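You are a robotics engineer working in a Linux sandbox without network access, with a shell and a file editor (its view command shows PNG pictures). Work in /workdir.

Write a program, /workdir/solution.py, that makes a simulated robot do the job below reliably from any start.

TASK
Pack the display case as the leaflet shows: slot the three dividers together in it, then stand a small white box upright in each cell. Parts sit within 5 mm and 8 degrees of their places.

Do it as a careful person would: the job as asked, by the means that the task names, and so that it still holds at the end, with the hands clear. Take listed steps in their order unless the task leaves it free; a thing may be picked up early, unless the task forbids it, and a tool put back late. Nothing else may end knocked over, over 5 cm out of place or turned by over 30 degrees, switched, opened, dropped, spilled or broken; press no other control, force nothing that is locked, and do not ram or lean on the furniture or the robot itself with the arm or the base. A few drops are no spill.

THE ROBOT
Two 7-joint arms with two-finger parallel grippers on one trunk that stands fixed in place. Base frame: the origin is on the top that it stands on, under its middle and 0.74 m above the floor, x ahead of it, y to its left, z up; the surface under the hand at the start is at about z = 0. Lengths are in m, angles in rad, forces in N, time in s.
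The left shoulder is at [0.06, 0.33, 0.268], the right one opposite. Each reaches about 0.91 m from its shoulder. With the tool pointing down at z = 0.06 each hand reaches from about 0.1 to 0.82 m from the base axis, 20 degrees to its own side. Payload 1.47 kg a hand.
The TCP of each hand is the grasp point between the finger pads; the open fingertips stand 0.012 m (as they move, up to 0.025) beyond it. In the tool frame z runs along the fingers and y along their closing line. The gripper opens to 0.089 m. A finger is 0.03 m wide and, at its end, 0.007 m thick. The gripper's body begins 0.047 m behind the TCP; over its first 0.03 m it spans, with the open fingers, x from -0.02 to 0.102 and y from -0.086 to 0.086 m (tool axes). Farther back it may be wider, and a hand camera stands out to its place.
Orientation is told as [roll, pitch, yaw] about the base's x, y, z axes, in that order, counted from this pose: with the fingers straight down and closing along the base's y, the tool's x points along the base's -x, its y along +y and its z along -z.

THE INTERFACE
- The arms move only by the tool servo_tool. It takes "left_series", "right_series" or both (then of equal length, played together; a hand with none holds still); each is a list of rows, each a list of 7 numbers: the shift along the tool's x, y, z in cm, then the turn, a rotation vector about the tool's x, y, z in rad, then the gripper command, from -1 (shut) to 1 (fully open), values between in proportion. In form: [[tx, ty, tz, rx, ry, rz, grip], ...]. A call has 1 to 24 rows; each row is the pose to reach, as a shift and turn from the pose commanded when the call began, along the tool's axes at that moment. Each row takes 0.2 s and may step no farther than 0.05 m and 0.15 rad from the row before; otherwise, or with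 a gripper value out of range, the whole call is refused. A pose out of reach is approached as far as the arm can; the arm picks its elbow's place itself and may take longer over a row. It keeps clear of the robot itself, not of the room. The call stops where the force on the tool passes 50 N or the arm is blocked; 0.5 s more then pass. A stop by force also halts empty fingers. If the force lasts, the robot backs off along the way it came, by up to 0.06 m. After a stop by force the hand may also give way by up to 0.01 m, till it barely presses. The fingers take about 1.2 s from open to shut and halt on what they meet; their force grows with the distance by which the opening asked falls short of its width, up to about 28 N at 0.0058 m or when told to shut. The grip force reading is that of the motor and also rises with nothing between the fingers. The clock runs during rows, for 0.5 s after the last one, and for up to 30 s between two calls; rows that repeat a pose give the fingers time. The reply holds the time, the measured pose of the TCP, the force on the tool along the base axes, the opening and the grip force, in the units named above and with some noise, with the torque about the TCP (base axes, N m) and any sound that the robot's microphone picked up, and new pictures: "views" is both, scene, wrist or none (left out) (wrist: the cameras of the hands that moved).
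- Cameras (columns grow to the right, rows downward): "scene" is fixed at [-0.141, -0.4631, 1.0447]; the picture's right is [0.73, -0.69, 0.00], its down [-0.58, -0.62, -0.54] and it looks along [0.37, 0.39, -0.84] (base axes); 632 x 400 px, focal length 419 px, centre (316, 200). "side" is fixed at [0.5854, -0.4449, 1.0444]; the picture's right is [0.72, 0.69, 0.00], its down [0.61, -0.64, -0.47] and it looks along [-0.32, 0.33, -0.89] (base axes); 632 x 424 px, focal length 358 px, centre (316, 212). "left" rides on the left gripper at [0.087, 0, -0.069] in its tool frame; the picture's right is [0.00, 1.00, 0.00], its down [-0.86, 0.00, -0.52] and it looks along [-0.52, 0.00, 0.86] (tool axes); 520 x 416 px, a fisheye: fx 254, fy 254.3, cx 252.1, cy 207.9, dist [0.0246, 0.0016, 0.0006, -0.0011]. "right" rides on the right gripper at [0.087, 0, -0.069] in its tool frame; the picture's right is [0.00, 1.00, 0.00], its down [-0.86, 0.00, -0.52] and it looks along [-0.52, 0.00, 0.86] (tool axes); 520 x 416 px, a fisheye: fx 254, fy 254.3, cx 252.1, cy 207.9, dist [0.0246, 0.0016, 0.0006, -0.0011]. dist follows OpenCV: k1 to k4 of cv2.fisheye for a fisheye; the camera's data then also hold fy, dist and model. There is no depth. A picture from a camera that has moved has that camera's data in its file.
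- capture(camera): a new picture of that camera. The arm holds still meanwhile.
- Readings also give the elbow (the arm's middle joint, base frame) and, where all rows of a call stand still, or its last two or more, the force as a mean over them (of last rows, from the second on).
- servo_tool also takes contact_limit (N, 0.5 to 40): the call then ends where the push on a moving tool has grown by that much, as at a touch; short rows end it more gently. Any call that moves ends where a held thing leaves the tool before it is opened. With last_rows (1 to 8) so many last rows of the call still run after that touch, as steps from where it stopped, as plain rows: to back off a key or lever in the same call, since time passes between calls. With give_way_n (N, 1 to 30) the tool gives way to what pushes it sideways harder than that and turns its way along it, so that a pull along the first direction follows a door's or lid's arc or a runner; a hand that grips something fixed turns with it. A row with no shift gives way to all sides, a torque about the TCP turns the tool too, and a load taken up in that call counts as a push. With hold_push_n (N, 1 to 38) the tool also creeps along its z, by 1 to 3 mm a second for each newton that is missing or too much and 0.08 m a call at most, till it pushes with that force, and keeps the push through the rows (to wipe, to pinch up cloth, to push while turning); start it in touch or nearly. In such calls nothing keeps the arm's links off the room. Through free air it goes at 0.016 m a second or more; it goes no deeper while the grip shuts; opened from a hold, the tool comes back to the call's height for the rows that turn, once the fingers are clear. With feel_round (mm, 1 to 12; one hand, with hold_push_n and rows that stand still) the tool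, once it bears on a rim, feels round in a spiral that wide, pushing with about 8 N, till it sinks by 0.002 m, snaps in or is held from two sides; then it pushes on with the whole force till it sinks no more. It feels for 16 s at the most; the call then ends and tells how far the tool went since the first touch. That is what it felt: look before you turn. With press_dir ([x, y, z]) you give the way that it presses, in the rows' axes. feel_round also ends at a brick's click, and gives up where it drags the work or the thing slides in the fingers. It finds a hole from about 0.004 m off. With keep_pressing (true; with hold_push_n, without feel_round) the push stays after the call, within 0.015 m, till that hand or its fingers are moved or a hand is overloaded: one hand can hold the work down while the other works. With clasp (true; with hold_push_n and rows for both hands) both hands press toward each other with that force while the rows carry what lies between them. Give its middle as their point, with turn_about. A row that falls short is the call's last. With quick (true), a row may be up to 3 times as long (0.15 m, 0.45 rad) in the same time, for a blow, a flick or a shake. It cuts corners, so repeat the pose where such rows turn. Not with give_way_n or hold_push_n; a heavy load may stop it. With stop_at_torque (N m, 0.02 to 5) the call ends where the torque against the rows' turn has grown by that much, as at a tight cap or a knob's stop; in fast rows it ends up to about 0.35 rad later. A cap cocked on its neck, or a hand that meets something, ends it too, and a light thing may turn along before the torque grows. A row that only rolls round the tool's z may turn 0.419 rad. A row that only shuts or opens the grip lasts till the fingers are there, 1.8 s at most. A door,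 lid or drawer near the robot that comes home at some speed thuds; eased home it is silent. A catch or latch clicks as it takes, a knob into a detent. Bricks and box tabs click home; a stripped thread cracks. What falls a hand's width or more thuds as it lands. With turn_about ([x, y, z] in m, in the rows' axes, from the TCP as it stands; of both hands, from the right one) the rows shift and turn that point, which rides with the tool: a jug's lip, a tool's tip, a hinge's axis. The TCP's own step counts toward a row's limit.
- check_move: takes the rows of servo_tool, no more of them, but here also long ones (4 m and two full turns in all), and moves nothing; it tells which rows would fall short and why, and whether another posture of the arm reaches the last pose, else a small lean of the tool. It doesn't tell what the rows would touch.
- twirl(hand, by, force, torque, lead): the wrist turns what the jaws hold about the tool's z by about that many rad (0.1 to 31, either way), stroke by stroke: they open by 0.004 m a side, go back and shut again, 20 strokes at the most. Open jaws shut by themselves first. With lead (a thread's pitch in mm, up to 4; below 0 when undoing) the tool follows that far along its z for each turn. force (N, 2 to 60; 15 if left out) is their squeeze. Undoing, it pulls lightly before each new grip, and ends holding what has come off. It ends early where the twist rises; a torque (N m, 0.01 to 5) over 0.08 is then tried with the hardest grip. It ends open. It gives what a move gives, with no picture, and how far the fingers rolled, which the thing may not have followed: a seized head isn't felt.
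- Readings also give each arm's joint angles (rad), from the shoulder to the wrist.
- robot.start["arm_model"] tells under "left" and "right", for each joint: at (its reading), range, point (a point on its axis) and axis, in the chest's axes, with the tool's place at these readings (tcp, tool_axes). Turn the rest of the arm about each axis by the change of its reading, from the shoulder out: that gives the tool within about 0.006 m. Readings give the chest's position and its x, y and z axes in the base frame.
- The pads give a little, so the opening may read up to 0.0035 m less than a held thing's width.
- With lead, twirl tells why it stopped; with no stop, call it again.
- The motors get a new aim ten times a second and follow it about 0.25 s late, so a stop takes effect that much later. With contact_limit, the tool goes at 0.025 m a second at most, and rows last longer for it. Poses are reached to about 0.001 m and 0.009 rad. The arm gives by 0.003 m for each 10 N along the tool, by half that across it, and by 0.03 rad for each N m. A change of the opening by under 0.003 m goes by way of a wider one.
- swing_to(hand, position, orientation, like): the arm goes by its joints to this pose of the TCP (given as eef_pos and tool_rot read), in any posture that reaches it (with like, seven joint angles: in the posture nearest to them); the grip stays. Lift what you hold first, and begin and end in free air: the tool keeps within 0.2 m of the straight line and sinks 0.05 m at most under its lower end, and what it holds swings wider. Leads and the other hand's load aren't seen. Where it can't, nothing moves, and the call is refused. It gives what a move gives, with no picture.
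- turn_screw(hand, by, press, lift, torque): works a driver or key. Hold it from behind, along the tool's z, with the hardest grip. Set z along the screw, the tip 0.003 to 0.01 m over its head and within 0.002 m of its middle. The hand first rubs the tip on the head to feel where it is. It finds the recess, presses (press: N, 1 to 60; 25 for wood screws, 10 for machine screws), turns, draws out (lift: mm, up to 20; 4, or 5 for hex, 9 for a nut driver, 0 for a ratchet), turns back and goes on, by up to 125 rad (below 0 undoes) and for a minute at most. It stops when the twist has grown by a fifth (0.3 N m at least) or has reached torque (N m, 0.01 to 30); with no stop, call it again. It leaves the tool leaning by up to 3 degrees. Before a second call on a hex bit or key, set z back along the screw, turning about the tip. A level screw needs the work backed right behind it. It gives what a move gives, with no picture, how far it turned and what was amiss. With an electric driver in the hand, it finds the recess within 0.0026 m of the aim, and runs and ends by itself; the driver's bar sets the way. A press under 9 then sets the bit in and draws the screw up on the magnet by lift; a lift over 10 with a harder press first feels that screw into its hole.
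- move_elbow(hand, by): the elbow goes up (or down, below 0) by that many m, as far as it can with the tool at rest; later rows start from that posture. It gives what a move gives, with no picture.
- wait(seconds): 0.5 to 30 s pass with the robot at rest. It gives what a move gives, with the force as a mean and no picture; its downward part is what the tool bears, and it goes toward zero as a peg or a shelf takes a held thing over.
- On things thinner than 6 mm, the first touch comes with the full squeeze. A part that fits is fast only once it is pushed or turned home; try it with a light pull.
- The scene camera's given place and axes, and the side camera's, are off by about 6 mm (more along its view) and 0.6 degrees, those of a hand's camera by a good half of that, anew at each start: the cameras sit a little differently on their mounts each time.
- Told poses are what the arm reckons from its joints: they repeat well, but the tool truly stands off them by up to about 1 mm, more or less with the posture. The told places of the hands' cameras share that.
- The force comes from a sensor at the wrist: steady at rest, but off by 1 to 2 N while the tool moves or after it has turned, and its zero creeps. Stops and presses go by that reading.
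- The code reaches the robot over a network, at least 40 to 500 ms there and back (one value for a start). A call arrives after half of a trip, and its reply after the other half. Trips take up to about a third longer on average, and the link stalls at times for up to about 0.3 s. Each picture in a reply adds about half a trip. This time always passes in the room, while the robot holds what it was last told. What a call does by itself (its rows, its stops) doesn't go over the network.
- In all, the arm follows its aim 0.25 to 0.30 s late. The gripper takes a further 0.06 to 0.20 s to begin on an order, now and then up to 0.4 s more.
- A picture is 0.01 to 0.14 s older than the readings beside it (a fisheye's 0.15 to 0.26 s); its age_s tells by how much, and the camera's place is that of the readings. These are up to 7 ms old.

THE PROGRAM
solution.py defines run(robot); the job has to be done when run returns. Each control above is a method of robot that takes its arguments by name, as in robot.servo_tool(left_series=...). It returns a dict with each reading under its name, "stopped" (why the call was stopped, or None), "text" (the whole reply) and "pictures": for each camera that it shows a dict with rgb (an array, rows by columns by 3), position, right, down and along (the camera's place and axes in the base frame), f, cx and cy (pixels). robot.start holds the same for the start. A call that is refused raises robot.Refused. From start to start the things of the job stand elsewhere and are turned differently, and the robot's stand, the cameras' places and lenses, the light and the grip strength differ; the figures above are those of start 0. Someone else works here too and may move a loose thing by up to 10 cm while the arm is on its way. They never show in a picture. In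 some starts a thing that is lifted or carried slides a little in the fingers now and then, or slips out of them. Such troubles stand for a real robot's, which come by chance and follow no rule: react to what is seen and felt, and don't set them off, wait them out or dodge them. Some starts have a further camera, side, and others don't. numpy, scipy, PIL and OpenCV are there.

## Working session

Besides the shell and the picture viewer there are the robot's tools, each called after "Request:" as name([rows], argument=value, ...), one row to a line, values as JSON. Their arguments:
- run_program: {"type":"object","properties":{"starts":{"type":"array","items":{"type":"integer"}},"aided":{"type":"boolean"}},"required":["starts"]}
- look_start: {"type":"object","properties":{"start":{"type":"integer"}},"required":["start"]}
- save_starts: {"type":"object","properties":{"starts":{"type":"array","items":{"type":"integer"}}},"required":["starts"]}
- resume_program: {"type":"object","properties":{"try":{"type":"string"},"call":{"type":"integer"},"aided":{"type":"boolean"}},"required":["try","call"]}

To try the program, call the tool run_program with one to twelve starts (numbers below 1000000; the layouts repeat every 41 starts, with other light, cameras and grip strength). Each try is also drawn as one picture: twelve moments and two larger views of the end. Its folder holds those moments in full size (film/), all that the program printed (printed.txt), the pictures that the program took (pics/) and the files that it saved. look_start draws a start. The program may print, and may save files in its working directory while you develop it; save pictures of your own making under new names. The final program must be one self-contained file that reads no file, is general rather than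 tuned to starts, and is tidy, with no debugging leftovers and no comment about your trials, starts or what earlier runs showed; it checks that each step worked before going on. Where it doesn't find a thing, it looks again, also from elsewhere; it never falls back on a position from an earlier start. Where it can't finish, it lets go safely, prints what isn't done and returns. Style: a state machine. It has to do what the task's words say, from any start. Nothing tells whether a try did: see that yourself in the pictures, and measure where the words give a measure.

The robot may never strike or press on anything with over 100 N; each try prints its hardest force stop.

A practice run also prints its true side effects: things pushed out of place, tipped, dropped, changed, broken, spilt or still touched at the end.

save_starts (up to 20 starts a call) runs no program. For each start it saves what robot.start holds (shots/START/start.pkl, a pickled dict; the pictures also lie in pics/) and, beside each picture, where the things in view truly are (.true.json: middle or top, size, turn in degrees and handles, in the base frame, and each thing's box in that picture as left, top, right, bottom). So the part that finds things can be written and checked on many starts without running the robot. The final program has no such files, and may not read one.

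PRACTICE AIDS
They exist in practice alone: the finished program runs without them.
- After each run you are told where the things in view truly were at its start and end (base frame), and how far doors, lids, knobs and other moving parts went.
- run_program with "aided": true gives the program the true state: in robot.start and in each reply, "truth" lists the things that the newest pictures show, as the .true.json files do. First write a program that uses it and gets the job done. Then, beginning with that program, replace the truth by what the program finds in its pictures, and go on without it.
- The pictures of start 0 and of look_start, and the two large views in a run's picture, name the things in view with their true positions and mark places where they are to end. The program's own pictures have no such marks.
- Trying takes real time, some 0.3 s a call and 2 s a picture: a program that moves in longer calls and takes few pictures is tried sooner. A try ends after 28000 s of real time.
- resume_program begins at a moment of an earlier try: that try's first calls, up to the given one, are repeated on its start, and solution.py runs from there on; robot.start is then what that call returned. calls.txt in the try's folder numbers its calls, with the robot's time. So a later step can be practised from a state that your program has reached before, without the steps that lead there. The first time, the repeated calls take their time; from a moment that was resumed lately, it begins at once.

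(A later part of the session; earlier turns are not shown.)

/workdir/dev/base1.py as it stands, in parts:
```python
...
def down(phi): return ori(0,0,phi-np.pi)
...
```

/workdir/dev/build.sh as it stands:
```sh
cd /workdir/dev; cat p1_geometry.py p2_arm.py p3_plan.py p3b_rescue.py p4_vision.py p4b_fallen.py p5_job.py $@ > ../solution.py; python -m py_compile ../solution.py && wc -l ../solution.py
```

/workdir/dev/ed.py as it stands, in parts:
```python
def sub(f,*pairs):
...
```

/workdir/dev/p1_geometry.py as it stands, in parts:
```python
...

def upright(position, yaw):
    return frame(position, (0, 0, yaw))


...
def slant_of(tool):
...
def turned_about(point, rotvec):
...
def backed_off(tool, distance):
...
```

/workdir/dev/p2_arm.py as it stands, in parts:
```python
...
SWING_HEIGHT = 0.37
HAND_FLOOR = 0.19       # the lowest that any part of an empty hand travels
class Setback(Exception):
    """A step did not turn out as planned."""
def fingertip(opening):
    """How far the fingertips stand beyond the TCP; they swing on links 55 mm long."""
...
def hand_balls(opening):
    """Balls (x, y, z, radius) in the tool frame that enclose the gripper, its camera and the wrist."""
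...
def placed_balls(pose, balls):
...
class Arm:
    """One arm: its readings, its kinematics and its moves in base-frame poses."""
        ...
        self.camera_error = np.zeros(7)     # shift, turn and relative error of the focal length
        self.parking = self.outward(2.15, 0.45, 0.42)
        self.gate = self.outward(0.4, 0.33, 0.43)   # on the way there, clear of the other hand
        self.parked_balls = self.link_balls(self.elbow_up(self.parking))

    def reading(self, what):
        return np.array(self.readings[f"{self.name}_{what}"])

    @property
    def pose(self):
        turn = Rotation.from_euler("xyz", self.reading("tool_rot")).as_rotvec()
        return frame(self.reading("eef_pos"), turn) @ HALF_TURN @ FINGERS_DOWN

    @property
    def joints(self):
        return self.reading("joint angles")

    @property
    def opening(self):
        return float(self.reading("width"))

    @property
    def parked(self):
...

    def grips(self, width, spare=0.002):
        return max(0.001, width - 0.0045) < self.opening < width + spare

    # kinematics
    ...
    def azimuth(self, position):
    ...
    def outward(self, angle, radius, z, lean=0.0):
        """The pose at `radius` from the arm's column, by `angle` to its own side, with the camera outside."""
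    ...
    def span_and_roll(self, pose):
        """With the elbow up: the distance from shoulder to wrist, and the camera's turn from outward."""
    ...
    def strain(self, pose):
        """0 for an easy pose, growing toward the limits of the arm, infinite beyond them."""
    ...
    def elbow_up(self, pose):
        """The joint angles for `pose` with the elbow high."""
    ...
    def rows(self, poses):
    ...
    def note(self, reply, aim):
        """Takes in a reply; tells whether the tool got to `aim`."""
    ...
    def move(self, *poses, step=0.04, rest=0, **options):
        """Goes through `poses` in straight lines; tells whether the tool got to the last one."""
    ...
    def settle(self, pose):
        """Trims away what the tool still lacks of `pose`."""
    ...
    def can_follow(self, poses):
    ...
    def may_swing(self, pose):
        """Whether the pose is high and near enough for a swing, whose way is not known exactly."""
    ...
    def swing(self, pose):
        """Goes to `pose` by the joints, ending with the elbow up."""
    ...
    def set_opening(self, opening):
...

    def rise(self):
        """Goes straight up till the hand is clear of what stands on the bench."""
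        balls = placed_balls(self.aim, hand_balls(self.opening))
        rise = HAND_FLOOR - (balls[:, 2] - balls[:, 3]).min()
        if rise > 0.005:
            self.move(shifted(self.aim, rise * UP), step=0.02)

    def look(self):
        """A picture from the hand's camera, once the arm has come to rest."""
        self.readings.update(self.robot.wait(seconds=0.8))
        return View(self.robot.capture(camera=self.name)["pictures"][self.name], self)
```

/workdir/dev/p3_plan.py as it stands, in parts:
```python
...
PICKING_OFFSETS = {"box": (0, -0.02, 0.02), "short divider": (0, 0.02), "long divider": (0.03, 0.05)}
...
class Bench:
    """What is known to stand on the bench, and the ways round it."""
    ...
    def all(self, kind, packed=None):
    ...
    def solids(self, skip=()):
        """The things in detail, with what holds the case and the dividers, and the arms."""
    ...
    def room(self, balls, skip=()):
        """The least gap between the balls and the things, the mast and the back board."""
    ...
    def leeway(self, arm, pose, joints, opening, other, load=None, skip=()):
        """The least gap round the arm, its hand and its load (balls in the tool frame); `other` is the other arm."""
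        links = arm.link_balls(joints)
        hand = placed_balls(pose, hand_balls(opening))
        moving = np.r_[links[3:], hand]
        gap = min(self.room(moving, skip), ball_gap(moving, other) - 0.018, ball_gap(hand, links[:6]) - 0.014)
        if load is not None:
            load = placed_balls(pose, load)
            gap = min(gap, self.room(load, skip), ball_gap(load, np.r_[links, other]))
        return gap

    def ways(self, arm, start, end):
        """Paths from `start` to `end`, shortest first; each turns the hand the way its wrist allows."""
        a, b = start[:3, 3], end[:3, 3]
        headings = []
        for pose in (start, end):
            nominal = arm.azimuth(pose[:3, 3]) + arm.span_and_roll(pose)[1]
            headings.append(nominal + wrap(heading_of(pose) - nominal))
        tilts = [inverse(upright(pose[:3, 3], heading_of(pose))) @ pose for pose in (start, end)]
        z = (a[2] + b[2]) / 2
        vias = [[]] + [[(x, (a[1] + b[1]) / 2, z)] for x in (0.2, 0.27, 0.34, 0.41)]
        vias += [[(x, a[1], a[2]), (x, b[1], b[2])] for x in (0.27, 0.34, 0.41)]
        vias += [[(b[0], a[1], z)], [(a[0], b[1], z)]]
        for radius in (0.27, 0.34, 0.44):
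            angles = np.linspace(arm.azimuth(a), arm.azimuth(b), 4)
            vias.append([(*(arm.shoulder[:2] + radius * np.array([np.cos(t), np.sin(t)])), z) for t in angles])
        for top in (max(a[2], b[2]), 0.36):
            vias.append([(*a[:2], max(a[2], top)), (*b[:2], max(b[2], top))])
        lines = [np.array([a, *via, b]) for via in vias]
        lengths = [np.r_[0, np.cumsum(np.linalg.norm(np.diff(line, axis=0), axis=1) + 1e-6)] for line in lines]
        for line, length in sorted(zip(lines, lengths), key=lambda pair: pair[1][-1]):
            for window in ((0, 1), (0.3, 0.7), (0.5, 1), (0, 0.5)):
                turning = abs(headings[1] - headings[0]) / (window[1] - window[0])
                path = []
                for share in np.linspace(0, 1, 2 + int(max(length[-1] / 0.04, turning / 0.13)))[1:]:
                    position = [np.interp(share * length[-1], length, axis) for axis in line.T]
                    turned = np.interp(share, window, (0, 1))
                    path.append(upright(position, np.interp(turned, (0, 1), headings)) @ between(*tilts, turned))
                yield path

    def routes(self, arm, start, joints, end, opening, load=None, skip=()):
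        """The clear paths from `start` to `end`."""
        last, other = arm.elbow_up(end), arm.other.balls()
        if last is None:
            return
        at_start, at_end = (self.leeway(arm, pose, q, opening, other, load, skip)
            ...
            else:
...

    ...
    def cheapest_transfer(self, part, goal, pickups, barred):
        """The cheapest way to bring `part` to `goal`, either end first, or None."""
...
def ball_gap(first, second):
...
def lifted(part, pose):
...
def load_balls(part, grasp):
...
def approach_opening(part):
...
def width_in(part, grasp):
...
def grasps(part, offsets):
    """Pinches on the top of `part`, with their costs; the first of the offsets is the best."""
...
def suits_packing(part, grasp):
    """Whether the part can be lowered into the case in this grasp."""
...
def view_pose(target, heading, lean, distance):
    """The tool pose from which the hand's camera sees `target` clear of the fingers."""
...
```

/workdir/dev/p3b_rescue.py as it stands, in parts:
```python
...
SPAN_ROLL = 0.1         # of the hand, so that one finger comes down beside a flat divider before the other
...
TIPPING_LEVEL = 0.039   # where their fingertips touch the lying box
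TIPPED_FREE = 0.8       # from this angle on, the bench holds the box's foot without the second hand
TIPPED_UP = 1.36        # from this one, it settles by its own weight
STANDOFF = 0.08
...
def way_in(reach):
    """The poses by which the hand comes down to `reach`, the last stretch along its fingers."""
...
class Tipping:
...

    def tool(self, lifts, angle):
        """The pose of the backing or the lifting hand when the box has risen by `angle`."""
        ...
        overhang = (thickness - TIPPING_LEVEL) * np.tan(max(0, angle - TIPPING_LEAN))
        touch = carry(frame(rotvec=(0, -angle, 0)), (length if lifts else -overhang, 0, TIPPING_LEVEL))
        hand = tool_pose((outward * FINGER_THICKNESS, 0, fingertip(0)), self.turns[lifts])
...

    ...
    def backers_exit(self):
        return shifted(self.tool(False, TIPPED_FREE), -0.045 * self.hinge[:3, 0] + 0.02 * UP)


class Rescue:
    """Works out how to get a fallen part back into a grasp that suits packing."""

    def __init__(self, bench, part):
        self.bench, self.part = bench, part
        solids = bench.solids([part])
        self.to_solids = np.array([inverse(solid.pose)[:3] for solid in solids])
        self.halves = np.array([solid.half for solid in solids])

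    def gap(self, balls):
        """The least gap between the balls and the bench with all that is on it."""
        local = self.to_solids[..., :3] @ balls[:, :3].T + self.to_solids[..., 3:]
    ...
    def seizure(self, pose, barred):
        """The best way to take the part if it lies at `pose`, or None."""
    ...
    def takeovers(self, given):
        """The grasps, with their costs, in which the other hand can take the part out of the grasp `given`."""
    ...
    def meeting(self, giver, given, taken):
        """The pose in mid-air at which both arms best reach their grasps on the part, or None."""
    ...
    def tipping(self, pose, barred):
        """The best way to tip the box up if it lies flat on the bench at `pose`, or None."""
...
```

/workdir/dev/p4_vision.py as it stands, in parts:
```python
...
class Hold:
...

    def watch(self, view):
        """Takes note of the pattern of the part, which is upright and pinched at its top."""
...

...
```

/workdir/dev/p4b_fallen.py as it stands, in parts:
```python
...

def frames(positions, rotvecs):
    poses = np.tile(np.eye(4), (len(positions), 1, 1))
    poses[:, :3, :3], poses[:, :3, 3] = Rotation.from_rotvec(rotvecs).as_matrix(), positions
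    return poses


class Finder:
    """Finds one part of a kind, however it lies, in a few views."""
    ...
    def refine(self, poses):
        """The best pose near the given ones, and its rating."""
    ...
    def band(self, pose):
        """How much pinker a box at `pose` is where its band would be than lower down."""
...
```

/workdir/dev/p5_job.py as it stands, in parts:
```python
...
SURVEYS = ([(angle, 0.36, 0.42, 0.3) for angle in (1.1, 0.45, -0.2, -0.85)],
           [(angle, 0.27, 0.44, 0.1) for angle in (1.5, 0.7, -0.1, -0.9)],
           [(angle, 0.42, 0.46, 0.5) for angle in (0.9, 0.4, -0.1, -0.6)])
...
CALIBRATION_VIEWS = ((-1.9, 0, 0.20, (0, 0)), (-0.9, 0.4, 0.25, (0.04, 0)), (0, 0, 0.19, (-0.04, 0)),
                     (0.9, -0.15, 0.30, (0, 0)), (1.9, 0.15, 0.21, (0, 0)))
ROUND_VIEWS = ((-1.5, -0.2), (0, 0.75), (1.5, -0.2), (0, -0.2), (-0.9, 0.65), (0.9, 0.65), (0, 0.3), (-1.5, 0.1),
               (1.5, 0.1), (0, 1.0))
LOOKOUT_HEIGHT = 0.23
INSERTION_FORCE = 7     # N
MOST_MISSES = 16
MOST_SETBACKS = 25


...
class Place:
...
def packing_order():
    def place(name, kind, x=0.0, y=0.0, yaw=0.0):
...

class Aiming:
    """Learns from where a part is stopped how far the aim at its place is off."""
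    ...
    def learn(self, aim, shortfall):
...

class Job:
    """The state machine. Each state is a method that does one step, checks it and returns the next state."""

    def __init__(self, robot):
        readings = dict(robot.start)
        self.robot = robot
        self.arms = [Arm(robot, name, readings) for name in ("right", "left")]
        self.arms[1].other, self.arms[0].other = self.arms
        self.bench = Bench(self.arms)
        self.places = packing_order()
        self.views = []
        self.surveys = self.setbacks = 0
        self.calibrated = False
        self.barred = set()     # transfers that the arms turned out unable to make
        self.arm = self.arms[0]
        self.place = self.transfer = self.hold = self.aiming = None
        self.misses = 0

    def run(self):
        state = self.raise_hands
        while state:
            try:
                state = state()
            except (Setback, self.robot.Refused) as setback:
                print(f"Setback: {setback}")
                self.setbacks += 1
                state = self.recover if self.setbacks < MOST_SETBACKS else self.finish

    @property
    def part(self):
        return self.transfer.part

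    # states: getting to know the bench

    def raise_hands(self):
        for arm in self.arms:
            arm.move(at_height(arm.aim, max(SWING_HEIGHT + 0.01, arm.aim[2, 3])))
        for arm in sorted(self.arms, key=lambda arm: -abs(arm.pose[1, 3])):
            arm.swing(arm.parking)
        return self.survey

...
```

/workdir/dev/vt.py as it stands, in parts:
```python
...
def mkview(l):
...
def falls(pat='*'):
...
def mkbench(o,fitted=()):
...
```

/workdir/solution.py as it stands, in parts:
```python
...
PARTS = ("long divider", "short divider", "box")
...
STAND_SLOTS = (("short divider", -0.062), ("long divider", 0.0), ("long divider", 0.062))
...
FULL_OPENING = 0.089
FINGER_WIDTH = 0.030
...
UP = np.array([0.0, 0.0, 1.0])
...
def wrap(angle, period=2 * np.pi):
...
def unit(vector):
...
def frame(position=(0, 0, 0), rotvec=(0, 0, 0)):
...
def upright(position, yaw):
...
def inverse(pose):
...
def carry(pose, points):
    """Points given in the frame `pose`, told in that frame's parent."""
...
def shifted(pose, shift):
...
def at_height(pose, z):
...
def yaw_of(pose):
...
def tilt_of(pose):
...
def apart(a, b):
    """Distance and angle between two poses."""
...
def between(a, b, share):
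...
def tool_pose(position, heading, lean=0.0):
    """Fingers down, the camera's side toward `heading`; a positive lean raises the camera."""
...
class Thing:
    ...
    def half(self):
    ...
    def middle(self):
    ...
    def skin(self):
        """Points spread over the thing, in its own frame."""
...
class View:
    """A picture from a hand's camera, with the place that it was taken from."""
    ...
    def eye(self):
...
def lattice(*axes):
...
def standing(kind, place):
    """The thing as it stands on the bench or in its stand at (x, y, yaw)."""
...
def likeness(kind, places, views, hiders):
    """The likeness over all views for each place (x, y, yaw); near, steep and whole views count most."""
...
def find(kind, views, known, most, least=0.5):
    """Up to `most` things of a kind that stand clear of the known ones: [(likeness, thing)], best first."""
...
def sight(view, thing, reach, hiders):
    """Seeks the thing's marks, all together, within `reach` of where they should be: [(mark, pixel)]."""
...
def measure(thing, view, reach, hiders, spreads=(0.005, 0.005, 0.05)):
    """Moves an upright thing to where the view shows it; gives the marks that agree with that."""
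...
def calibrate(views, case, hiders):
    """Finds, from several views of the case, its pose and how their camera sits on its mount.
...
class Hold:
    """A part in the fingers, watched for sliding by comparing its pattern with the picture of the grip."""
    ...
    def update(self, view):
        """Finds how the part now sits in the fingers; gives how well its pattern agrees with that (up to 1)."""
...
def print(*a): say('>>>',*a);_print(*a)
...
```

```bash
cd /workdir/dev; cp p5_job.py p5_job_v4.py; cat ed.py; python - <<'EOF'
s=open('p5_job.py').read()
head=s[:s.index('class Job:')]
head=head.replace('''LOOKOUT_HEIGHT = 0.23
INSERTION_FORCE = 7     # N
MOST_MISSES = 16
MOST_SETBACKS = 25
''','''CAMERA_SPREADS = np.array([0.003, 0.003, 0.005, 0.007, 0.007, 0.007, 0.003])
LOOKOUT_HEIGHT = 0.22
SHOWING_HEIGHT = 0.30
TOUCH = 4               # N
INSERTION_FORCE = 7     # N
LEAST_RATING = 0.3      # of a part that is seen from near by
MOST_MISSES = 12
MOST_SETBACKS = 30
MOST_STEPS = 500
''')
body='''class Job:
    """The state machine. Each state is a method that does one step, checks it and returns the next state."""

    def __init__(self, robot):
        readings = dict(robot.start)
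        self.robot = robot
        self.arms = [Arm(robot, name, readings) for name in ("right", "left")]
        self.arms[1].other, self.arms[0].other = self.arms
        self.bench = Bench(self.arms)
        self.places = packing_order()
        self.views = []
        self.surveys = self.setbacks = self.misses = 0
        self.calibrated = False
        self.barred = set()     # ways to take or bring a part that have failed since the last one was packed
        self.put_off = set()    # fallen parts that wait till there is more room round them
        self.doubted = set()    # places that were felt a second time
        self.arm = self.arms[0]
        self.place = self.part = self.transfer = self.aiming = self.remedy = None

    def run(self):
        state = self.raise_hands
        for _ in range(MOST_STEPS):
            try:
                state = state()
            except (Setback, self.robot.Refused) as setback:
                print(f"Setback: {setback}")
                self.setbacks += 1
                state = self.recover
            if state == self.finish or self.setbacks == MOST_SETBACKS:
                break
        self.finish()

    # states: getting to know the bench

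    def raise_hands(self):
        for arm in self.arms:
            arm.move(at_height(arm.aim, max(SWING_HEIGHT + 0.01, arm.aim[2, 3])))
        for arm in sorted(self.arms, key=lambda arm: -abs(arm.pose[1, 3])):
            arm.swing(arm.parking)
        return self.survey

    def survey(self):
        self.views = []
        for arm in (self.arm, self.arm.other):
            self.use(arm)
            arm.asked_opening = FULL_OPENING
            for viewpoint in SURVEYS[self.surveys % len(SURVEYS)]:
                if self.travel(arm, arm.outward(*viewpoint)):
                    self.views.append(arm.look())
        self.surveys += 1
        return self.find_parts if self.calibrated else self.find_case

    def find_case(self):
        self.bench.things = [thing for _, thing in find("case", self.views, [], 1)]
        self.bench.things += [thing for _, thing in find("leaflet", self.views, self.bench.things, 1, 0.65)]
        if len(self.bench.things) < 2 and self.surveys < len(SURVEYS):
            return self.survey
        return self.calibrate_cameras if self.bench.case else self.finish

    def calibrate_cameras(self):
        for arm in (self.arm, self.arm.other):
            self.use(arm)
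            self.views += self.look_at_case(arm)
            views = [view for view in self.views if view.arm is arm]
            if not views or calibrate(views, self.bench.case, self.bench.things, CAMERA_SPREADS) < 80:
                raise Setback(f"the {arm.name} camera does not show the rim of the case well enough")
        self.calibrated = True
        return self.find_parts

    def find_parts(self):
        things = self.bench.things
        if not self.bench.stand:
            for _, self.bench.stand in find("stand", self.views, things, 1, 0.45):
                things += [Thing(kind, self.bench.stand.pose @ frame((0, y, 0))) for kind, y in STAND_SLOTS]
        for kind in PARTS:
            if kind in self.missing and (self.bench.stand or kind == "box"):
                things += [thing for _, thing in find(kind, self.views, things, self.missing.count(kind))]
        return self.find_fallen if self.missing and self.part else self.take_stock

    def take_stock(self):
        return self.survey if self.missing and self.surveys < len(SURVEYS) else self.choose

    # states: fetching a part

    def choose(self):
        """Picks the part and the grasp for the next place, so that the later places can be served as well."""
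        places = [place for place in self.places if not place.part]
        if not places:
            return self.inspect
        self.place = places[0]
        loose = self.bench.all(self.place.kind, packed=False)
        if not loose:
            return self.survey if self.surveys < len(SURVEYS) else self.finish
        parts = [part for part in loose if not part.astray]
        self.transfer = parts and self.best_transfer(parts, places)
        for self.part in loose:
            if self.part.astray and not (self.transfer and self.part in self.put_off):
                return self.examine
        if not self.transfer:
            self.barred.clear()
            raise Setback(f"no arm can bring {self.place.name}")
        self.part = self.transfer.part
        return self.approach

    def approach(self):
        transfer, part = self.transfer, self.part
        self.use(transfer.arm)
        self.barred.add(transfer.key)
        self.arm.asked_opening = approach_opening(part)
        if not self.travel(self.arm, lifted(part, part.pose) @ transfer.grasp):
            return self.choose
        self.spot_part(0.012)
        return self.grip if self.rehearse() else self.choose

    def grip(self):
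        arm, part, grasp = self.arm, self.part, self.transfer.grasp
        arm.move(shifted(part.pose @ grasp, 0.05 * UP))
        self.spot_part(0.005 if part.kind == "box" else 0.008)
        if not arm.move(shifted(part.pose @ grasp, 0.04 * UP), part.pose @ grasp, step=0.005, contact_limit=5):
            raise Setback(f"the fingers did not get down round the {part.kind}")
        arm.settle(part.pose @ grasp)
        arm.set_opening(0)
        view = arm.look()
        arm.hold = Hold(part, inverse(upright(part.middle, yaw_of(view.tool @ inverse(grasp)))) @ view.tool)
        self.check_grip()
        arm.hold.watch(view)
        self.barred.discard(self.transfer.key)
        return self.lift

    def lift(self):
        self.raise_part()
        self.check_hold()
        return self.bring

    def bring(self):
        if not self.travel(self.arm, lifted(self.part, self.transfer.goal) @ self.arm.hold.grasp):
            self.check_grip()
            self.barred.add(self.arm)
            raise Setback(f"the {self.arm.name} arm finds no way to carry the {self.part.kind}")
        self.aiming, self.misses = Aiming(self.place, inverse(self.bench.case.pose) @ self.transfer.goal), 0
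        return self.align if self.transfer.packs else self.set_down

    def set_down(self):
        """Stands the held box on the bench, for another grasp."""
        self.check_hold()
        self.arm.move(shifted(self.transfer.goal, 0.03 * UP) @ self.arm.hold.grasp, step=0.015)
        self.check_grip()
        self.let_go(self.arm)
        self.part.pose = self.transfer.goal
        return self.choose

    # states: packing it

    def align(self):
        """Holds the part level just above its place."""
        self.check_hold()
        self.arm.move(self.hovering(self.transfer.goal) @ self.arm.hold.grasp, step=0.015)
        self.check_hold()
        return self.insert

    def insert(self):
        """Lowers the part gently; where it meets something, it is lifted again for a better aim."""
        arm, aim = self.arm, self.aiming.best()
        goal = self.transfer.goal @ frame((*aim, 0))
        stages = [self.hovering(goal), shifted(goal, 0.094 * UP), shifted(goal, 0.05 * UP)]
        if self.part.kind == "box" and self.misses > 1:
            stages[1:2] = self.corner_first(goal)
        for stage in stages:
            if not arm.move(stage @ arm.hold.grasp, step=0.003, contact_limit=INSERTION_FORCE):
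                break
            arm.settle(stage @ arm.hold.grasp)
        else:
            seat = goal @ arm.hold.grasp
            arm.move(shifted(seat, self.last_height(seat) * UP), step=0.003, contact_limit=INSERTION_FORCE)
        self.check_hold()
        shortfall = self.part.middle[2] - goal[2, 3]
        if shortfall < (0.05 if self.part.kind == "box" else 0.03):
            return self.release
        self.aiming.learn(aim, shortfall)
        self.misses += 1
        arm.move(at_height(arm.aim, (self.hovering(goal) @ arm.hold.grasp)[2, 3]), step=0.01)
        if self.misses == MOST_MISSES:
            raise Setback(f"{self.place.name} does not go in")
        return self.insert

    def release(self):
        self.arm.set_opening(self.arm.opening + 0.011)
        self.arm.hold = None
        return self.press

    def press(self):
        """Pushes the part home with the shut fingers, and feels how high its top then stands."""
        arm, part, goal = self.arm, self.part, self.transfer.goal
        touch = goal @ frame((0, 0.0035, 0)) @ self.transfer.grasp
        tips = carry(touch, lattice((-FINGER_WIDTH / 2, FINGER_WIDTH / 2), [0], [fingertip(0)]))
        touch = shifted(touch, (goal[2, 3] + part.half[2] - tips[:, 2].min()) * UP)
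        above = shifted(touch, (max(0, part.middle[2] - goal[2, 3]) + 0.008) * UP)
        arm.move(at_height(arm.aim, above[2, 3] + 0.004), step=0.01)
        arm.set_opening(0)
        if arm.opening < 0.001:
            arm.move(above, shifted(touch, -0.007 * UP), step=0.002, contact_limit=INSERTION_FORCE)
        excess = arm.pose[2, 3] - touch[2, 3]
        if abs(excess) > 0.003:
            raise Setback(f"the top of {self.place.name} is {1000 * excess:.0f} mm off its height")
        part.pose, part.packed, part.astray, self.place.part = goal, True, False, part
        self.barred.clear()
        self.surveys = 0
        arm.withdraw()
        return self.choose

    def inspect(self):
        """Looks whether each box shows its striped top in its cell; one that does not is felt again."""
        self.arm.asked_opening = FULL_OPENING
        views = self.look_round(self.bench.case.middle + 0.08 * UP, 2, 0.22)
        for self.place in self.places:
            self.part = self.place.part
            if self.part.kind == "box" and self.place not in self.doubted:
                if sum(mark.response is stripe for view in views for mark, _ in sight(view, self.part, 0.005, [])) < 6:
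                    self.doubted.add(self.place)
                    self.part.packed, self.place.part = False, None
                    return self.revisit
        return self.finish

    def revisit(self):
        """Takes a hand over a part that seems to be in its place, to press it."""
        part = self.part
        ways = [(arm, grasp, cost) for arm in self.arms for grasp, cost in grasps(part, PICKING_OFFSETS)]
        self.transfer = self.bench.cheapest_transfer(part, self.goal_of(self.place), ways, self.barred)
        if self.transfer:
            self.use(self.transfer.arm)
            self.barred.add(self.transfer.key)
            if self.travel(self.arm, lifted(part, self.transfer.goal) @ self.transfer.grasp):
                return self.press
        raise Setback(f"no hand gets over {self.place.name}")

    # states: finding a lost part

    def recover(self):
        """Gets the hands clear. A part that is still held is measured anew, any other is looked for."""
        for arm in self.arms:
            if not arm.holds:
                self.let_go(arm)
        if self.arm.holds:
            self.raise_part()
            return self.remeasure_case if self.misses == MOST_MISSES else self.show
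        if not self.calibrated:
            return self.survey
        return self.search if self.part in self.bench.things and not self.part.packed else self.take_stock

    def search(self):
        """Looks from high up at where the part was last known, and forgets what no longer stands there."""
        hand = self.arm.pose[:2, 3]
        back = (self.part.middle[:2] - hand) / 2
        target = np.r_[hand + unit(back) * min(np.linalg.norm(back), 0.12), 0.03]
        self.arm.asked_opening = FULL_OPENING
        self.bench.things.remove(self.part)
        self.views, self.surveys = self.look_round(target, 2, 0.40), 0
        for box in self.bench.all("box", packed=False):
            if self.views and not box.astray and np.linalg.norm(box.middle - target) < 0.2:
                if likeness("box", np.array([(*box.middle[:2], yaw_of(box.pose))]), self.views, [])[0] < 0.3:
                    self.bench.things.remove(box)
        return self.find_fallen

    def find_fallen(self):
        """Seeks a missing part, however it lies, in the latest views."""
        if self.part in self.bench.things or self.part.kind not in self.missing:
            self.part = Thing(self.missing[0], np.eye(4))
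        found = [self.finder(pair).search() for pair in zip(self.views, self.views[1:])]
        pose, rating = max(found, key=lambda result: result[1], default=(None, 0))
        if rating < LEAST_RATING / 2:
            return self.take_stock
        self.part.pose, self.part.astray = pose, True
        self.bench.things.append(self.part)
        return self.examine

    def examine(self):
        """Measures from near by how the part lies."""
        part, views = self.part, []
        for arm in sorted(self.arms, key=lambda arm: np.linalg.norm(arm.shoulder - part.middle) - 0.15 * (arm is self.arm)):
            if len(views) < 3:
                self.use(arm)
                arm.asked_opening = FULL_OPENING
                views += self.look_round(part.middle, 4, 0.30)
        pose, rating = self.finder(views).search() if views else (None, 0)
        if rating < LEAST_RATING:
            self.bench.things.remove(part)
            return self.take_stock
        expected, part.pose = part.pose, pose
        return self.judge if apart(expected, pose)[0] < 0.08 else self.examine

    def judge(self):
        """Tells a part that has landed in a place, or stands as it should, from one that has to be rescued."""
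        part, vacant = self.part, [place for place in self.places if not place.part]
        for self.place in vacant:
            if self.place.kind == part.kind and sits_at(part, self.goal_of(self.place), 0.02):
                return self.revisit
        self.place = vacant[0]
        stood = standing(part.kind, (*part.middle[:2], yaw_of(part.pose))).pose
        if sits_at(part, stood, 0.004) and self.bench.case.distance(part.middle) > 0:
            part.pose, part.astray = stood, False
        if self.missing and self.surveys < len(SURVEYS):
            return self.find_fallen
        return self.rescue if part.astray and part.kind == self.place.kind else self.choose

    # states: getting a fallen part back

    def rescue(self):
        """Takes the part as it lies if a hand can; else tips it up or drags it to where there is room."""
        part, plans = self.part, Rescue(self.bench, self.part)
        self.remedy = plans.seizure(part.pose, self.barred)
        if self.remedy:
            return self.seize
        in_the_way = self.bench.case.distance(carry(part.pose, part.skin()) * (1, 1, 0.1)).min() < 0
        if not in_the_way and part not in self.put_off:
            self.put_off.add(part)
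            if any(not other.astray for other in self.bench.all(part.kind, packed=False)):
                return self.choose
        self.remedy = plans.tipping(part.pose, self.barred)
        if self.remedy:
            return self.tip_up
        self.remedy = plans.drag(self.barred)
        if self.remedy:
            return self.drag
        if not self.barred:
            print(f"No hand can get at the fallen {part.kind}.")
            return self.finish
        self.barred.clear()
        return self.examine

    def seize(self):
        way, part = self.remedy, self.part
        self.use(way.arm)
        self.barred.add(way.key)
        if not self.come_down(self.arm, part.pose @ way.reach, way.opening):
            return self.rescue
        if way.first:
            self.straddle(way.first)
        self.arm.set_opening(0)
        self.arm.hold = Hold(part, way.grasp)
        self.arm.move(shifted(self.arm.aim, 0.1 * UP), step=0.005, contact_limit=15)
        self.raise_part()
        return self.show

    def tip_up(self):
        """Clamps the lying box between the fingertips of both hands and rolls it onto its foot."""
        way = self.remedy
        backer, lifter = way.backer, way.backer.other
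        self.use(backer)
        self.barred.add((backer, way.turns))
        if not (self.come_down(backer, way.start(False), 0) and self.come_down(lifter, way.start(True), 0)):
            backer.withdraw()
            return self.rescue
        if lifter.move(shifted(lifter.aim, -0.022 * way.hinge[:3, 0]), step=0.001, contact_limit=TOUCH):
            raise Setback("the box is not between the hands")
        for backing, lifting in way.strokes(backer.aim, lifter.pose):
            move_together({backer: backing, lifter: lifting})
        for arm in (lifter, backer):
            arm.withdraw()
        self.part.pose = way.hinge @ frame(rotvec=(0, -np.pi / 2, 0)) @ inverse(way.hinge) @ self.part.pose
        return self.examine

    def drag(self):
        arm, start, end = self.remedy
        self.use(arm)
        if not self.come_down(arm, shifted(start, 0.008 * UP), 0):
            raise Setback(f"the {arm.name} arm does not get to the {self.part.kind}")
        arm.move(shifted(start, -0.02 * UP), step=0.0015, contact_limit=3)
        arm.move(shifted(arm.aim, -0.002 * UP))
        arm.move(shifted(arm.aim, (end - start)[:3, 3]), step=0.005, contact_limit=10)
        self.part.pose = shifted(self.part.pose, (arm.pose - start)[:3, 3])
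        arm.withdraw()
        return self.examine

    def show(self):
        """Holds the part up to the other hand's camera, to measure how it sits in the fingers."""
        arm, part, hold = self.arm, self.part, self.arm.hold
        self.step_aside(arm.other)
        pose = tool_pose((0, 0, 0), 0) @ inverse(hold.grasp)
        self.present([shifted(pose, (x, 0.03 * arm.side, SHOWING_HEIGHT) - pose[:3, 3]) for x in (0.33, 0.27, 0.39)])
        arm.other.asked_opening = FULL_OPENING
        views = []
        for distance, turn in itertools.product((0.22, 0.27), (0.45, -0.45, 0)):
            pose = view_pose(part.middle, -arm.side * (np.pi / 2 - turn), -0.85, distance)
            if len(views) < 2 and self.travel(arm.other, pose):
                views.append(arm.other.look())
        self.check_grip()
        if views:
            pose, rating = self.finder(views).refine(arm.pose @ hold.possible_poses())
            if rating > LEAST_RATING:
                hold.correct(inverse(arm.pose) @ pose)
        self.transfer = arm not in self.barred and suits_packing(part, hold.grasp) and self.onward(arm, hold.grasp)
        return self.level if self.transfer else self.hand_over

    def hand_over(self):
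        """The other hand takes the part by its top."""
        giver, taker, part = self.arm, self.arm.other, self.part
        plans, given = Rescue(self.bench, part), giver.hold.grasp
        options = sorted(plans.takeovers(given), key=lambda option: option[1] + 10 * (not self.onward(taker, option[0])))
        for taken, _ in options:
            pose = plans.meeting(giver, given, taken)
            if pose is not None:
                break
        else:
            return self.lay_aside
        self.step_aside(taker)
        self.present([pose])
        taker.asked_opening = approach_opening(part)
        waiting = backed_off(part.pose @ taken, STANDOFF)
        if not self.travel(taker, waiting):
            return self.lay_aside
        if taker.move(part.pose @ taken, step=0.004, contact_limit=TOUCH):
            taker.set_opening(0)
        if not taker.grips(width_in(part, taken)):
            taker.set_opening(approach_opening(part))
            taker.move(waiting, step=0.01)
            raise Setback(f"the {taker.name} hand did not get hold of the {part.kind}")
        self.arm, taker.hold, giver.hold = taker, Hold(part, taken), None
        self.barred -= {giver, taker}
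        giver.set_opening(giver.opening + 0.016)
        giver.move(backed_off(giver.aim, STANDOFF), step=0.008)
        self.check_grip()
        return self.show

    def level(self):
        """Turns the part upright and takes note of its pattern, as after an ordinary grip."""
        self.use(self.arm)
        self.check_grip()
        self.present([upright(self.part.middle, yaw_of(self.part.pose))])
        self.arm.hold.watch(self.arm.look())
        return self.bring

    def lay_aside(self):
        """Puts down a part that cannot be passed on, to take it in another way."""
        self.put_down()
        return self.search

    def remeasure_case(self):
        """The free hand looks whether the case has moved."""
        self.misses = 0
        self.step_aside(self.arm)
        self.check_grip()
        self.arm.other.asked_opening = FULL_OPENING
        views, case = self.look_at_case(self.arm.other), self.bench.case
        hiders = [thing for thing in self.bench.things if thing is not case]
        trials = [copy.copy(case), *(thing for _, thing in find("case", views, [], 1, 0.2))]
        if views:
            change = max(trials, key=lambda trial: calibrate(views, trial, hiders, 0 * CAMERA_SPREADS)).pose @ inverse(case.pose)
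            for thing in self.bench.packing:
                thing.pose = change @ thing.pose
        return self.show

    def finish(self):
        """The last state: lets go, clears the hands away and tells what is not done."""
        try:
            if self.arm.holds:
                self.put_down()
            for arm in self.arms:
                self.let_go(arm)
            for arm in self.arms:
                self.park(arm)
        except (Setback, self.robot.Refused) as setback:
            print(f"Setback: {setback}")
        undone = [place.name for place in self.places if not place.part]
        print("Not in place: " + ", ".join(undone) + "." if undone else "The case is packed.")

    # moves

    def use(self, arm):
        """One arm works; the other waits behind the bench's edge."""
        self.park(arm.other)
        self.arm = arm

    def park(self, arm):
        if arm.parked:
            return
        if arm.other.parked and not arm.may_swing(arm.aim):
            gate = arm.outward(arm.side * arm.azimuth(arm.aim[:3, 3]), 0.33, SWING_HEIGHT + 0.02)
            self.travel(arm, gate @ frame(rotvec=(0, 0, -np.clip(arm.span_and_roll(arm.aim)[1], -1.5, 1.5))))
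        if not arm.may_swing(arm.aim):
            self.step_aside(arm)
        if not self.travel(arm, arm.parking):
            raise Setback(f"the {arm.name} arm cannot get out of the way")

    def step_aside(self, arm):
        if not arm.parked:
            self.travel(arm, arm.gate)

    def travel(self, arm, end):
        """Takes the hand, with what it holds, to `end` by a clear way; tells whether it got there."""
        if not np.isfinite(arm.strain(end)):
            return False
        if not arm.hold and arm.may_swing(arm.aim) and arm.may_swing(end) and arm.swing(end):
            return True
        if arm.parked and (not arm.other.parked or slant_of(end) > 0.5):
            arm.swing(arm.gate)
        path = next(filter(arm.can_follow, self.routes(arm, arm.aim, end, arm.hold)), None)
        if path is None or not arm.move(*path, step=0.048):
            return False
        if not arm.hold and arm.other.parked and np.abs(arm.elbow_up(end) - arm.joints).max() > 0.35:
            arm.swing(end)
        return True

    def routes(self, arm, start, end, hold):
        """A few clear paths for the hand with what it holds."""
        if hold:
            routes = self.bench.routes(arm, start, end, hold.width, load_balls(hold.part, hold.grasp), [hold.part])
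        else:
            routes = self.bench.routes(arm, start, end, max(arm.opening, arm.asked_opening))
        return itertools.islice(routes, 10)

    def rehearse(self):
        """Asks the robot whether it can make the whole transfer, before anything is touched."""
        part, grasp, goal = self.part, self.transfer.grasp, self.transfer.goal
        high = lifted(part, part.pose) @ grasp
        return any(self.arm.can_follow([part.pose @ grasp, high, *path, goal @ grasp])
                   for path in self.routes(self.arm, high, lifted(part, goal) @ grasp, Hold(part, grasp)))

    def come_down(self, arm, pose, opening):
        """Feels the way down to `pose`; tells whether the arm has a way there at all."""
        high, *lower = way_in(pose)
        arm.asked_opening = opening
        if not (self.travel(arm, high) and arm.can_follow(lower)):
            return False
        arm.set_opening(opening)
        if not arm.move(*lower, step=0.004, contact_limit=TOUCH):
            raise Setback(f"the {arm.name} hand met something on its way to the {self.part.kind}")
        arm.settle(pose)
        return True

    def straddle(self, first):
        """Gets the open fingers round a flat divider, which barely fits: one nudges it, then the other comes down."""
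        arm = self.arm
        arm.move(backed_off(arm.aim, -0.005), step=0.001, contact_limit=2)
        arm.move(backed_off(arm.aim, 0.0004))
        arm.move(arm.aim @ frame((0, -first * 0.011, 0)), step=0.0015, contact_limit=TOUCH)
        unrolled = turned_about((0, first * FULL_OPENING / 2, fingertip(FULL_OPENING)), (-first * SPAN_ROLL, 0, 0))
        arm.move(backed_off(arm.aim @ unrolled, 0.003), step=0.004)
        arm.move(backed_off(arm.aim, -0.006), step=0.001, contact_limit=2)

    def raise_part(self):
        """Lifts the held part straight up to the height at which it is carried."""
        arm = self.arm
        arm.move(shifted(arm.aim, 0.03 * UP), step=0.012)
        self.check_grip()
        high = lifted(self.part, self.part.pose) @ arm.hold.grasp
        if high[2, 3] > arm.aim[2, 3]:
            arm.move(at_height(arm.aim, high[2, 3]))

    def present(self, poses):
        """Takes the held part to the first of the poses that the arm gets to."""
        arrived = any(self.arm.holds and self.travel(self.arm, pose @ self.arm.hold.grasp) for pose in poses)
        self.check_grip()
        if not arrived:
            self.put_down()
            raise Setback(f"the {self.arm.name} arm cannot hold the {self.part.kind} up")

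    def put_down(self):
        """Sets the held part down on a free spot, or else on what is below it."""
        arm = self.arm
        self.step_aside(arm.other)
        pose = arm.pose @ inverse(arm.hold.grasp)
        for spot in self.bench.free_spots(self.part)[:6]:
            if self.travel(arm, lifted(self.part, shifted(pose, spot - pose[:3, 3])) @ arm.hold.grasp):
                break
        self.part.pose = arm.pose @ inverse(arm.hold.grasp)
        self.let_go(arm)

    @staticmethod
    def let_go(arm):
        """Lowers a held part till it rests on something, opens the fingers and draws the hand clear."""
        if arm.holds:
            arm.move(at_height(arm.aim, 0), step=0.004, contact_limit=TOUCH)
        if arm.hold or arm.opening > arm.asked_opening + 0.001:
            arm.set_opening(arm.opening + 0.012)
        arm.hold = None
        arm.withdraw()

    def look_round(self, target, count, distance):
        """Up to `count` views of `target` from different sides."""
        arm, views = self.arm, []
        for turn, lean in ROUND_VIEWS:
            if len(views) < count:
                views += self.look_from(arm, view_pose(target, arm.azimuth(target) + turn, lean, distance))
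        return views

    def look_at_case(self, arm):
        case, views = self.bench.case, []
        for turn, lean, distance, spot in CALIBRATION_VIEWS:
            target = carry(case.pose, (*spot, case.half[2]))
            views += self.look_from(arm, view_pose(target, arm.azimuth(target) + turn, lean, distance))
        return views

    def look_from(self, arm, pose):
        return [arm.look()] if self.travel(arm, at_height(pose, max(pose[2, 3], LOOKOUT_HEIGHT))) else []

    # checks and measurements

    def check_grip(self):
        arm = self.arm
        if not arm.holds:
            raise Setback(f"the {self.part.kind} is not in the fingers, which stand {1000 * arm.opening:.0f} mm apart")
        self.part.pose = arm.pose @ inverse(arm.hold.grasp)

    def check_hold(self):
        """Takes a picture and finds in it how the part sits in the fingers."""
        view = self.arm.look()
        if self.arm.holds and self.arm.hold.update(view) < 0.5:
            raise Setback(f"the {self.part.kind} has slid in the fingers")
        self.check_grip()

    def spot_part(self, reach):
        """Measures the waiting part from above."""
        part = copy.copy(self.part)
        marks = measure(part, self.arm.look(), reach, [thing for thing in self.bench.things if thing is not self.part])
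        if len(marks) < 7 or (part.kind == "box" and not any(mark.along[1] for mark in marks)):
            raise Setback(f"the {part.kind} is not where it was")
        self.part.pose = part.pose

    def finder(self, views):
        return Finder(self.part.kind, views, self.bench.solids([self.part]), self.bench.case)

    # plans

    @property
    def missing(self):
        """The kind of each part whose whereabouts are not known."""
        needed = [place.kind for place in self.places]
        return [kind for kind in PARTS for _ in range(needed.count(kind) - len(self.bench.all(kind)))]

    def goal_of(self, place):
        return self.bench.case.pose @ place.pose

    def onward(self, arm, grasp):
        """The transfer that takes the part to its place in this grasp, or None."""
        return self.bench.cheapest_transfer(self.part, self.goal_of(self.place), [(arm, grasp, 0)], ())

    def best_transfer(self, parts, places):
        """A transfer for the first of the places; failing that, one that stands a box where both arms reach it."""
        def cheapest(goal):
            return [self.bench.cheapest_transfer(part, goal, ways, self.barred) for part, ways in zip(parts, pickups)]

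        pickups = [self.bench.pickups(part) for part in parts]
        options = [cheapest(self.goal_of(place)) for place in places[:len(parts)]]
        costs = np.array([[option.cost if option else 100 for option in row] for row in options], float)
        costs[0] *= 1.5
        best = options[0][linear_sum_assignment(costs)[1][0]]
        if best or places[0].kind != "box":
            return best
        relays = [option for spot in self.bench.free_spots(parts[0])[:2] for yaw in (0, np.pi / 2)
                  for option in cheapest(standing("box", (*spot[:2], yaw)).pose) if option]
        return min((replace(option, packs=False) for option in relays), key=lambda option: option.cost, default=None)

    def hovering(self, goal):
        """The part's pose over `goal`, clear of all that is in the case."""
        top = max(thing.middle[2] + thing.half[2] for thing in self.bench.packing)
        return at_height(goal, max(top, 0.091) + 0.012 + self.part.half[2])

    def corner_first(self, goal):
        """Poses by which a box enters with the corner by the short divider, and so parts the long ones."""
        x, _, z = self.part.half
        inward = np.sign((self.bench.case.middle - goal[:3, 3]) @ goal[:3, 0])
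        tipped = goal @ turned_about((inward * x, 0, 0.005 - z), (0, inward * 0.11, 0))
        return [shifted(tipped, 0.094 * UP), shifted(tipped, 0.080 * UP), shifted(goal, 0.080 * UP)]

    def last_height(self, seat):
        """How far above `seat` the way down ends: the fingers do not fit in beside a packed box."""
        fingers = placed_balls(seat, hand_balls(2 * self.part.half[1]))
        beside = [box for box in self.bench.all("box", packed=True) if (box.distance(fingers[:, :3]) < fingers[:, 3]).any()]
        lowest = (fingers[:, 2] - fingers[:, 3]).min()
        return max([box.middle[2] + box.half[2] + 0.001 - lowest for box in beside], default=-0.004)


def run(robot):
    Job(robot).run()
'''
head=head.replace('''class Aiming:''','''def sits_at(part, pose, proud):
    """Whether the part is at `pose`, either end first, or up to `proud` above it."""
    offset = inverse(pose) @ part.pose
    askew = max(tilt_of(offset), abs(wrap(yaw_of(offset), np.pi)))
    return np.linalg.norm(offset[:2, 3]) < 0.007 and -0.004 < offset[2, 3] < proud and askew < 0.1


class Aiming:''')
open('p5_job.py','w').write(head+body)
from ed import *
sub('p2_arm.py',('''    def grips(self, width, spare=0.002):
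        return max(0.001, width - 0.0045) < self.opening < width + spare
''','''    @property
    def holds(self):
        return bool(self.hold) and self.grips(self.hold.width)

    def grips(self, width):
        return max(0.001, width - 0.0045) < self.opening < width + 0.003
'''),('''    def rise(self):
        """Goes straight up till the hand is clear of what stands on the bench."""
        balls = placed_balls(self.aim, hand_balls(self.opening))
        rise = HAND_FLOOR - (balls[:, 2] - balls[:, 3]).min()
        if rise > 0.005:
            self.move(shifted(self.aim, rise * UP), step=0.02)
''','''    def withdraw(self):
        """Goes back along the fingers and then up, till the hand is clear of what stands on the bench."""
        balls = placed_balls(self.aim, hand_balls(self.opening))
        clear = self.aim[2, 3] + HAND_FLOOR - (balls[:, 2] - balls[:, 3]).min()
        if self.aim[2, 3] < clear - 0.01:
            self.move(backed_off(self.aim, 0.03), step=0.01)
            self.move(at_height(self.aim, max(clear, self.aim[2, 3])), step=0.025)
'''),('''        return View(self.robot.capture(camera=self.name)["pictures"][self.name], self)
''','''        return View(self.robot.capture(camera=self.name)["pictures"][self.name], self)


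def move_together(paths):
    """Both arms go through their poses ({arm: poses}) in step."""
    first, second = paths
    reply = first.robot.servo_tool(**first.rows(paths[first]), **second.rows(paths[second]))
    for arm, poses in paths.items():
        arm.note(reply, poses[-1])
    if reply["stopped"]:
        raise Setback("the hands were stopped")
'''))
sub('p3_plan.py',('''    def routes(self, arm, start, joints, end, opening, load=None, skip=()):
        """The clear paths from `start` to `end`."""
        last, other = arm.elbow_up(end), arm.other.balls()
''','''    def routes(self, arm, start, end, opening, load=None, skip=()):
        """The clear paths from `start` to `end`."""
        joints, last, other = arm.joints, arm.elbow_up(end), arm.other.balls()
'''),('''ball_gap(load, np.r_[links, other]))
''','''ball_gap(load, np.r_[links, other]), load[:, 2].min() - 0.05)
'''),('''    def ways(self, arm, start, end):''','''    def free_spots(self, part):
        """Spots of the bench with room for `part`, those midway between the arms first."""
        spots = lattice(np.arange(0.25, 0.52, 0.03), np.arange(-0.45, 0.46, 0.03), [0.03])
        for thing in filter(None, [*self.things, self.stand]):
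            spots = spots[thing.distance(spots) > part.half[0] + 0.04]
        return sorted(spots, key=lambda spot: np.hypot(spot[0] - 0.35, spot[1]))

    def ways(self, arm, start, end):'''))
sub('p3b_rescue.py',('''        return shifted(self.tool(False, TIPPED_FREE), -0.045 * self.hinge[:3, 0] + 0.02 * UP)
''','''        return shifted(self.tool(False, TIPPED_FREE), -0.045 * self.hinge[:3, 0] + 0.02 * UP)

    def strokes(self, backing, lifting):
        """Pairs of paths for the two hands, from the poses at which they touch the box."""
        ahead = self.hinge[:3, 0]
        moved = replace(self, hinge=shifted(self.hinge, (backing - self.tool(False, 0))[:3, 3] @ ahead * ahead))
        squeeze = TIPPING_SQUEEZE + (moved.tool(True, 0) - lifting)[:3, 3] @ ahead
        angles = np.r_[0, 0, np.linspace(0, TIPPED_FREE, 22)]
        yield ([shifted(moved.tool(False, angle), -0.002 * UP) for angle in angles],
               [moved.tool(True, angle, squeeze) for angle in angles])
        shares = np.minimum(np.arange(1, 25) / 12, 1)
        yield ([between(moved.tool(False, TIPPED_FREE), moved.backers_exit, share) for share in shares],
               [moved.tool(True, angle, squeeze) for angle in np.linspace(TIPPED_FREE, TIPPED_UP, 25)[1:]])
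'''),('''    def tool(self, lifts, angle):''','''    def tool(self, lifts, angle, squeeze=0.0):'''),('(length if lifts else -overhang','(length - squeeze if lifts else -overhang'),
('''TIPPED_FREE = 0.8 ''','''TIPPING_SQUEEZE = 0.003
TIPPED_FREE = 0.8 '''))
EOF
grep -n "TRAVEL_HEIGHT" e*.py p5_job_v3.py | head -5; sh build.sh; python -m pyflakes ../solution.py 2>&1 | head
```

```text
def sub(f,*pairs):
    s=open(f).read()
    for a,b in pairs:
        assert s.count(a)==1,(f,a,s.count(a))
        s=s.replace(a,b)
    open(f,'w').write(s)
def cut(f,a,b,new):
    s=open(f).read();assert s.count(a)==1,(f,a,s.count(a));i=s.index(a);j=s.index(b,i) if b else len(s)
    open(f,'w').write(s[:i]+new+s[j:])
e4.py:86:sub('p3_plan.py',('in grasps(part)]','in grasps(part, PICKING_OFFSETS)]'),('''TRAVEL_HEIGHT = 0.19    # the lowest that an empty hand travels
p5_job_v3.py:102:                if self.travel(at_height(pose, max(pose[2, 3], TRAVEL_HEIGHT))):
p5_job_v3.py:346:        if self.hold and arm.grips(self.part) and not self.part.packed and arm.aim[2, 3] > TRAVEL_HEIGHT:
2330 ../solution.py
python3.13: No module named pyflakes
```

```bash
cd /workdir/dev; python - <<'EOF'
from ed import *
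sub('p4_vision.py',('''    def watch(self, view):''','''    def possible_poses(self):
        """Poses in the tool frame to which the part may have slid between the pads."""
        slides = lattice(np.arange(-3, 4) * 0.005, [0], np.arange(-2, 6) * 0.005, [0], np.arange(-20, 21) * 0.06, [0])
        return frames(slides[:, :3], slides[:, 3:]) @ inverse(self.grasp)

    def correct(self, pose):
        """Takes over a measured pose in the tool frame, as far as the pads leave the part free."""
        across = pose[:3, np.abs(pose[1, :3]).argmax()]
        pose = turned_about(pose[:3, 3], np.cross(across, (0, np.sign(across[1]), 0))) @ pose
        self.grasp = inverse(shifted(pose, (0, -pose[1, 3], 0)))

    def watch(self, view):'''))
fr='''def frames(positions, rotvecs):
    poses = np.tile(np.eye(4), (len(positions), 1, 1))
    poses[:, :3, :3], poses[:, :3, 3] = Rotation.from_rotvec(rotvecs).as_matrix(), positions
    return poses


'''
sub('p4b_fallen.py',(fr,''))
sub('p1_geometry.py',('def upright(position',fr+'def upright(position'))
sub('p5_job.py',('LOOKOUT_HEIGHT = 0.22','LOOKOUT_HEIGHT = 0.23   # clear of a box that has landed on top of the dividers'),
('''                views += self.look_from(arm, view_pose(target, arm.azimuth(target) + turn, lean, distance))
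        return views

    def look_at''','''                views += self.look_from(arm, view_pose(target, arm.azimuth(target) + turn, lean, distance), LOOKOUT_HEIGHT)
        return views

    def look_at'''),
('''lean, distance))
        return views

    def look_from(self, arm, pose):
        return [arm.look()] if self.travel(arm, at_height(pose, max(pose[2, 3], LOOKOUT_HEIGHT))) else []''','''lean, distance), HAND_FLOOR)
        return views

    def look_from(self, arm, pose, floor):
        return [arm.look()] if self.travel(arm, at_height(pose, max(pose[2, 3], floor))) else []'''))
EOF
cat t_f3.py; cat > t_b1.py <<'EOF'
from vt import *
import pickle
res=pickle.load(open('/workdir/data/fits.pkl','rb'))
for o in [o for o in falls() if o['n']==6]:
    key=(o['s'],o['i']);p=res[key]
    if p.kind!='box': continue
    B=mkbench(o,[v for k,v in res.items() if k[0]==o['s']]);V=[mkview(l) for l in o['L']][2:]
    F=Finder('box',V,B.solids(),B.case)
    print(key,round(p.middle[2]*1e3),np.array([F.band(p.pose@frame(rotvec=(0,t*np.pi/2,0))) for t in range(4)]))
EOF
OMP_NUM_THREADS=1 python t_b1.py
```

```text
from vt import *
import pickle
res=pickle.load(open('/workdir/data/fits.pkl','rb'));rng=np.random.default_rng(0);E=[]
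for o in [o for o in falls() if o['n']==6][int(sys.argv[1])::2]:
    key=(o['s'],o['i']);F=[v for k,v in res.items() if k[0]==o['s'] and k[1]<o['i']]
    B=mkbench(o,F);V=[mkview(l) for l in o['L'][2:]]
    f=Finder(o['kind'],V,B.solids(),B.case);P,sc=f.refine(res[key].pose@frames(rng.normal(0,.004,(20,3)),rng.normal(0,.06,(20,3))))
    t=min(o['true'],key=lambda t:np.linalg.norm(t['centre']-P[:3,3]));e=np.r_[(P[:3,3]-t['centre'])*1e3,np.degrees(tilt_of(P))-t['tilt']];E.append(np.r_[e,sc])
    if np.abs(e).max()>2.2 or sc<.5: print(key,o['kind'][:3],e.round(1),'%.2f'%sc)
print(np.mean(E,0),np.std(E,0))
('82', 43) 25 [ 8.25  2.36 -8.39 -2.45]
('82', 60) 25 [ 8.15  1.01 -8.57 -1.09]
('82', 77) 27 [ 8.56 -0.16 -8.73  0.12]
('83', 52) 56 [ 3.18  0.51 -3.15 -0.43]
('83', 62) 137 [ 4.75 -0.85 -3.95  0.86]
('83', 73) 25 [ 11.21  -3.13 -11.33   3.14]
('85', 41) 143 [ 4.17  0.82 -3.46 -0.78]
('85', 238) 25 [ 14.69   0.04 -15.    -0.12]
('85', 249) 147 [ 2.27  0.51 -1.89 -0.45]
('85', 364) 115 [ 2.08  1.28 -2.1  -1.34]
('86', 43) 57 [ 2.75 -0.31 -2.71  0.37]
('86', 60) 148 [ 2.89 -0.68 -2.4   0.69]
('86', 280) 24 [ 6.73  0.94 -6.86 -1.08]
('86', 290) 38 [ 7.41 -0.59 -6.83  0.52]
('86', 300) 25 [ 11.75  -0.97 -11.7    0.95]
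('89', 41) 25 [ 11.31  -0.35 -11.26   0.17]
('89', 58) 145 [ 2.78  2.17 -2.33 -2.05]
('89', 198) 57 [ 3.39  0.26 -3.45 -0.22]
('91', 56) 25 [ 12.63   3.02 -12.76  -3.15]
('92', 45) 25 [ 10.34   0.   -10.34  -0.08]
('92', 55) 58 [ 3.   -0.38 -3.03  0.45]
('92', 69) 63 [ 1.33 -0.56 -1.36  0.67]
('93', 51) 78 [ 1.87 -0.16 -1.57  0.16]
('93', 61) 136 [ 3.4   0.71 -2.85 -0.71]
('94', 54) 57 [ 3.04 -0.32 -3.03  0.38]
('94', 64) 25 [ 10.98   0.23 -10.98  -0.29]
('94', 74) 64 [ 8.38 -1.96 -8.67  1.77]
('98', 48) 107 [ 1.92  0.92 -1.69 -1.03]
('98', 58) 57 [ 3.87 -0.45 -3.93  0.53]
('98', 68) 26 [ 10.67  -0.69 -10.69   0.65]
```

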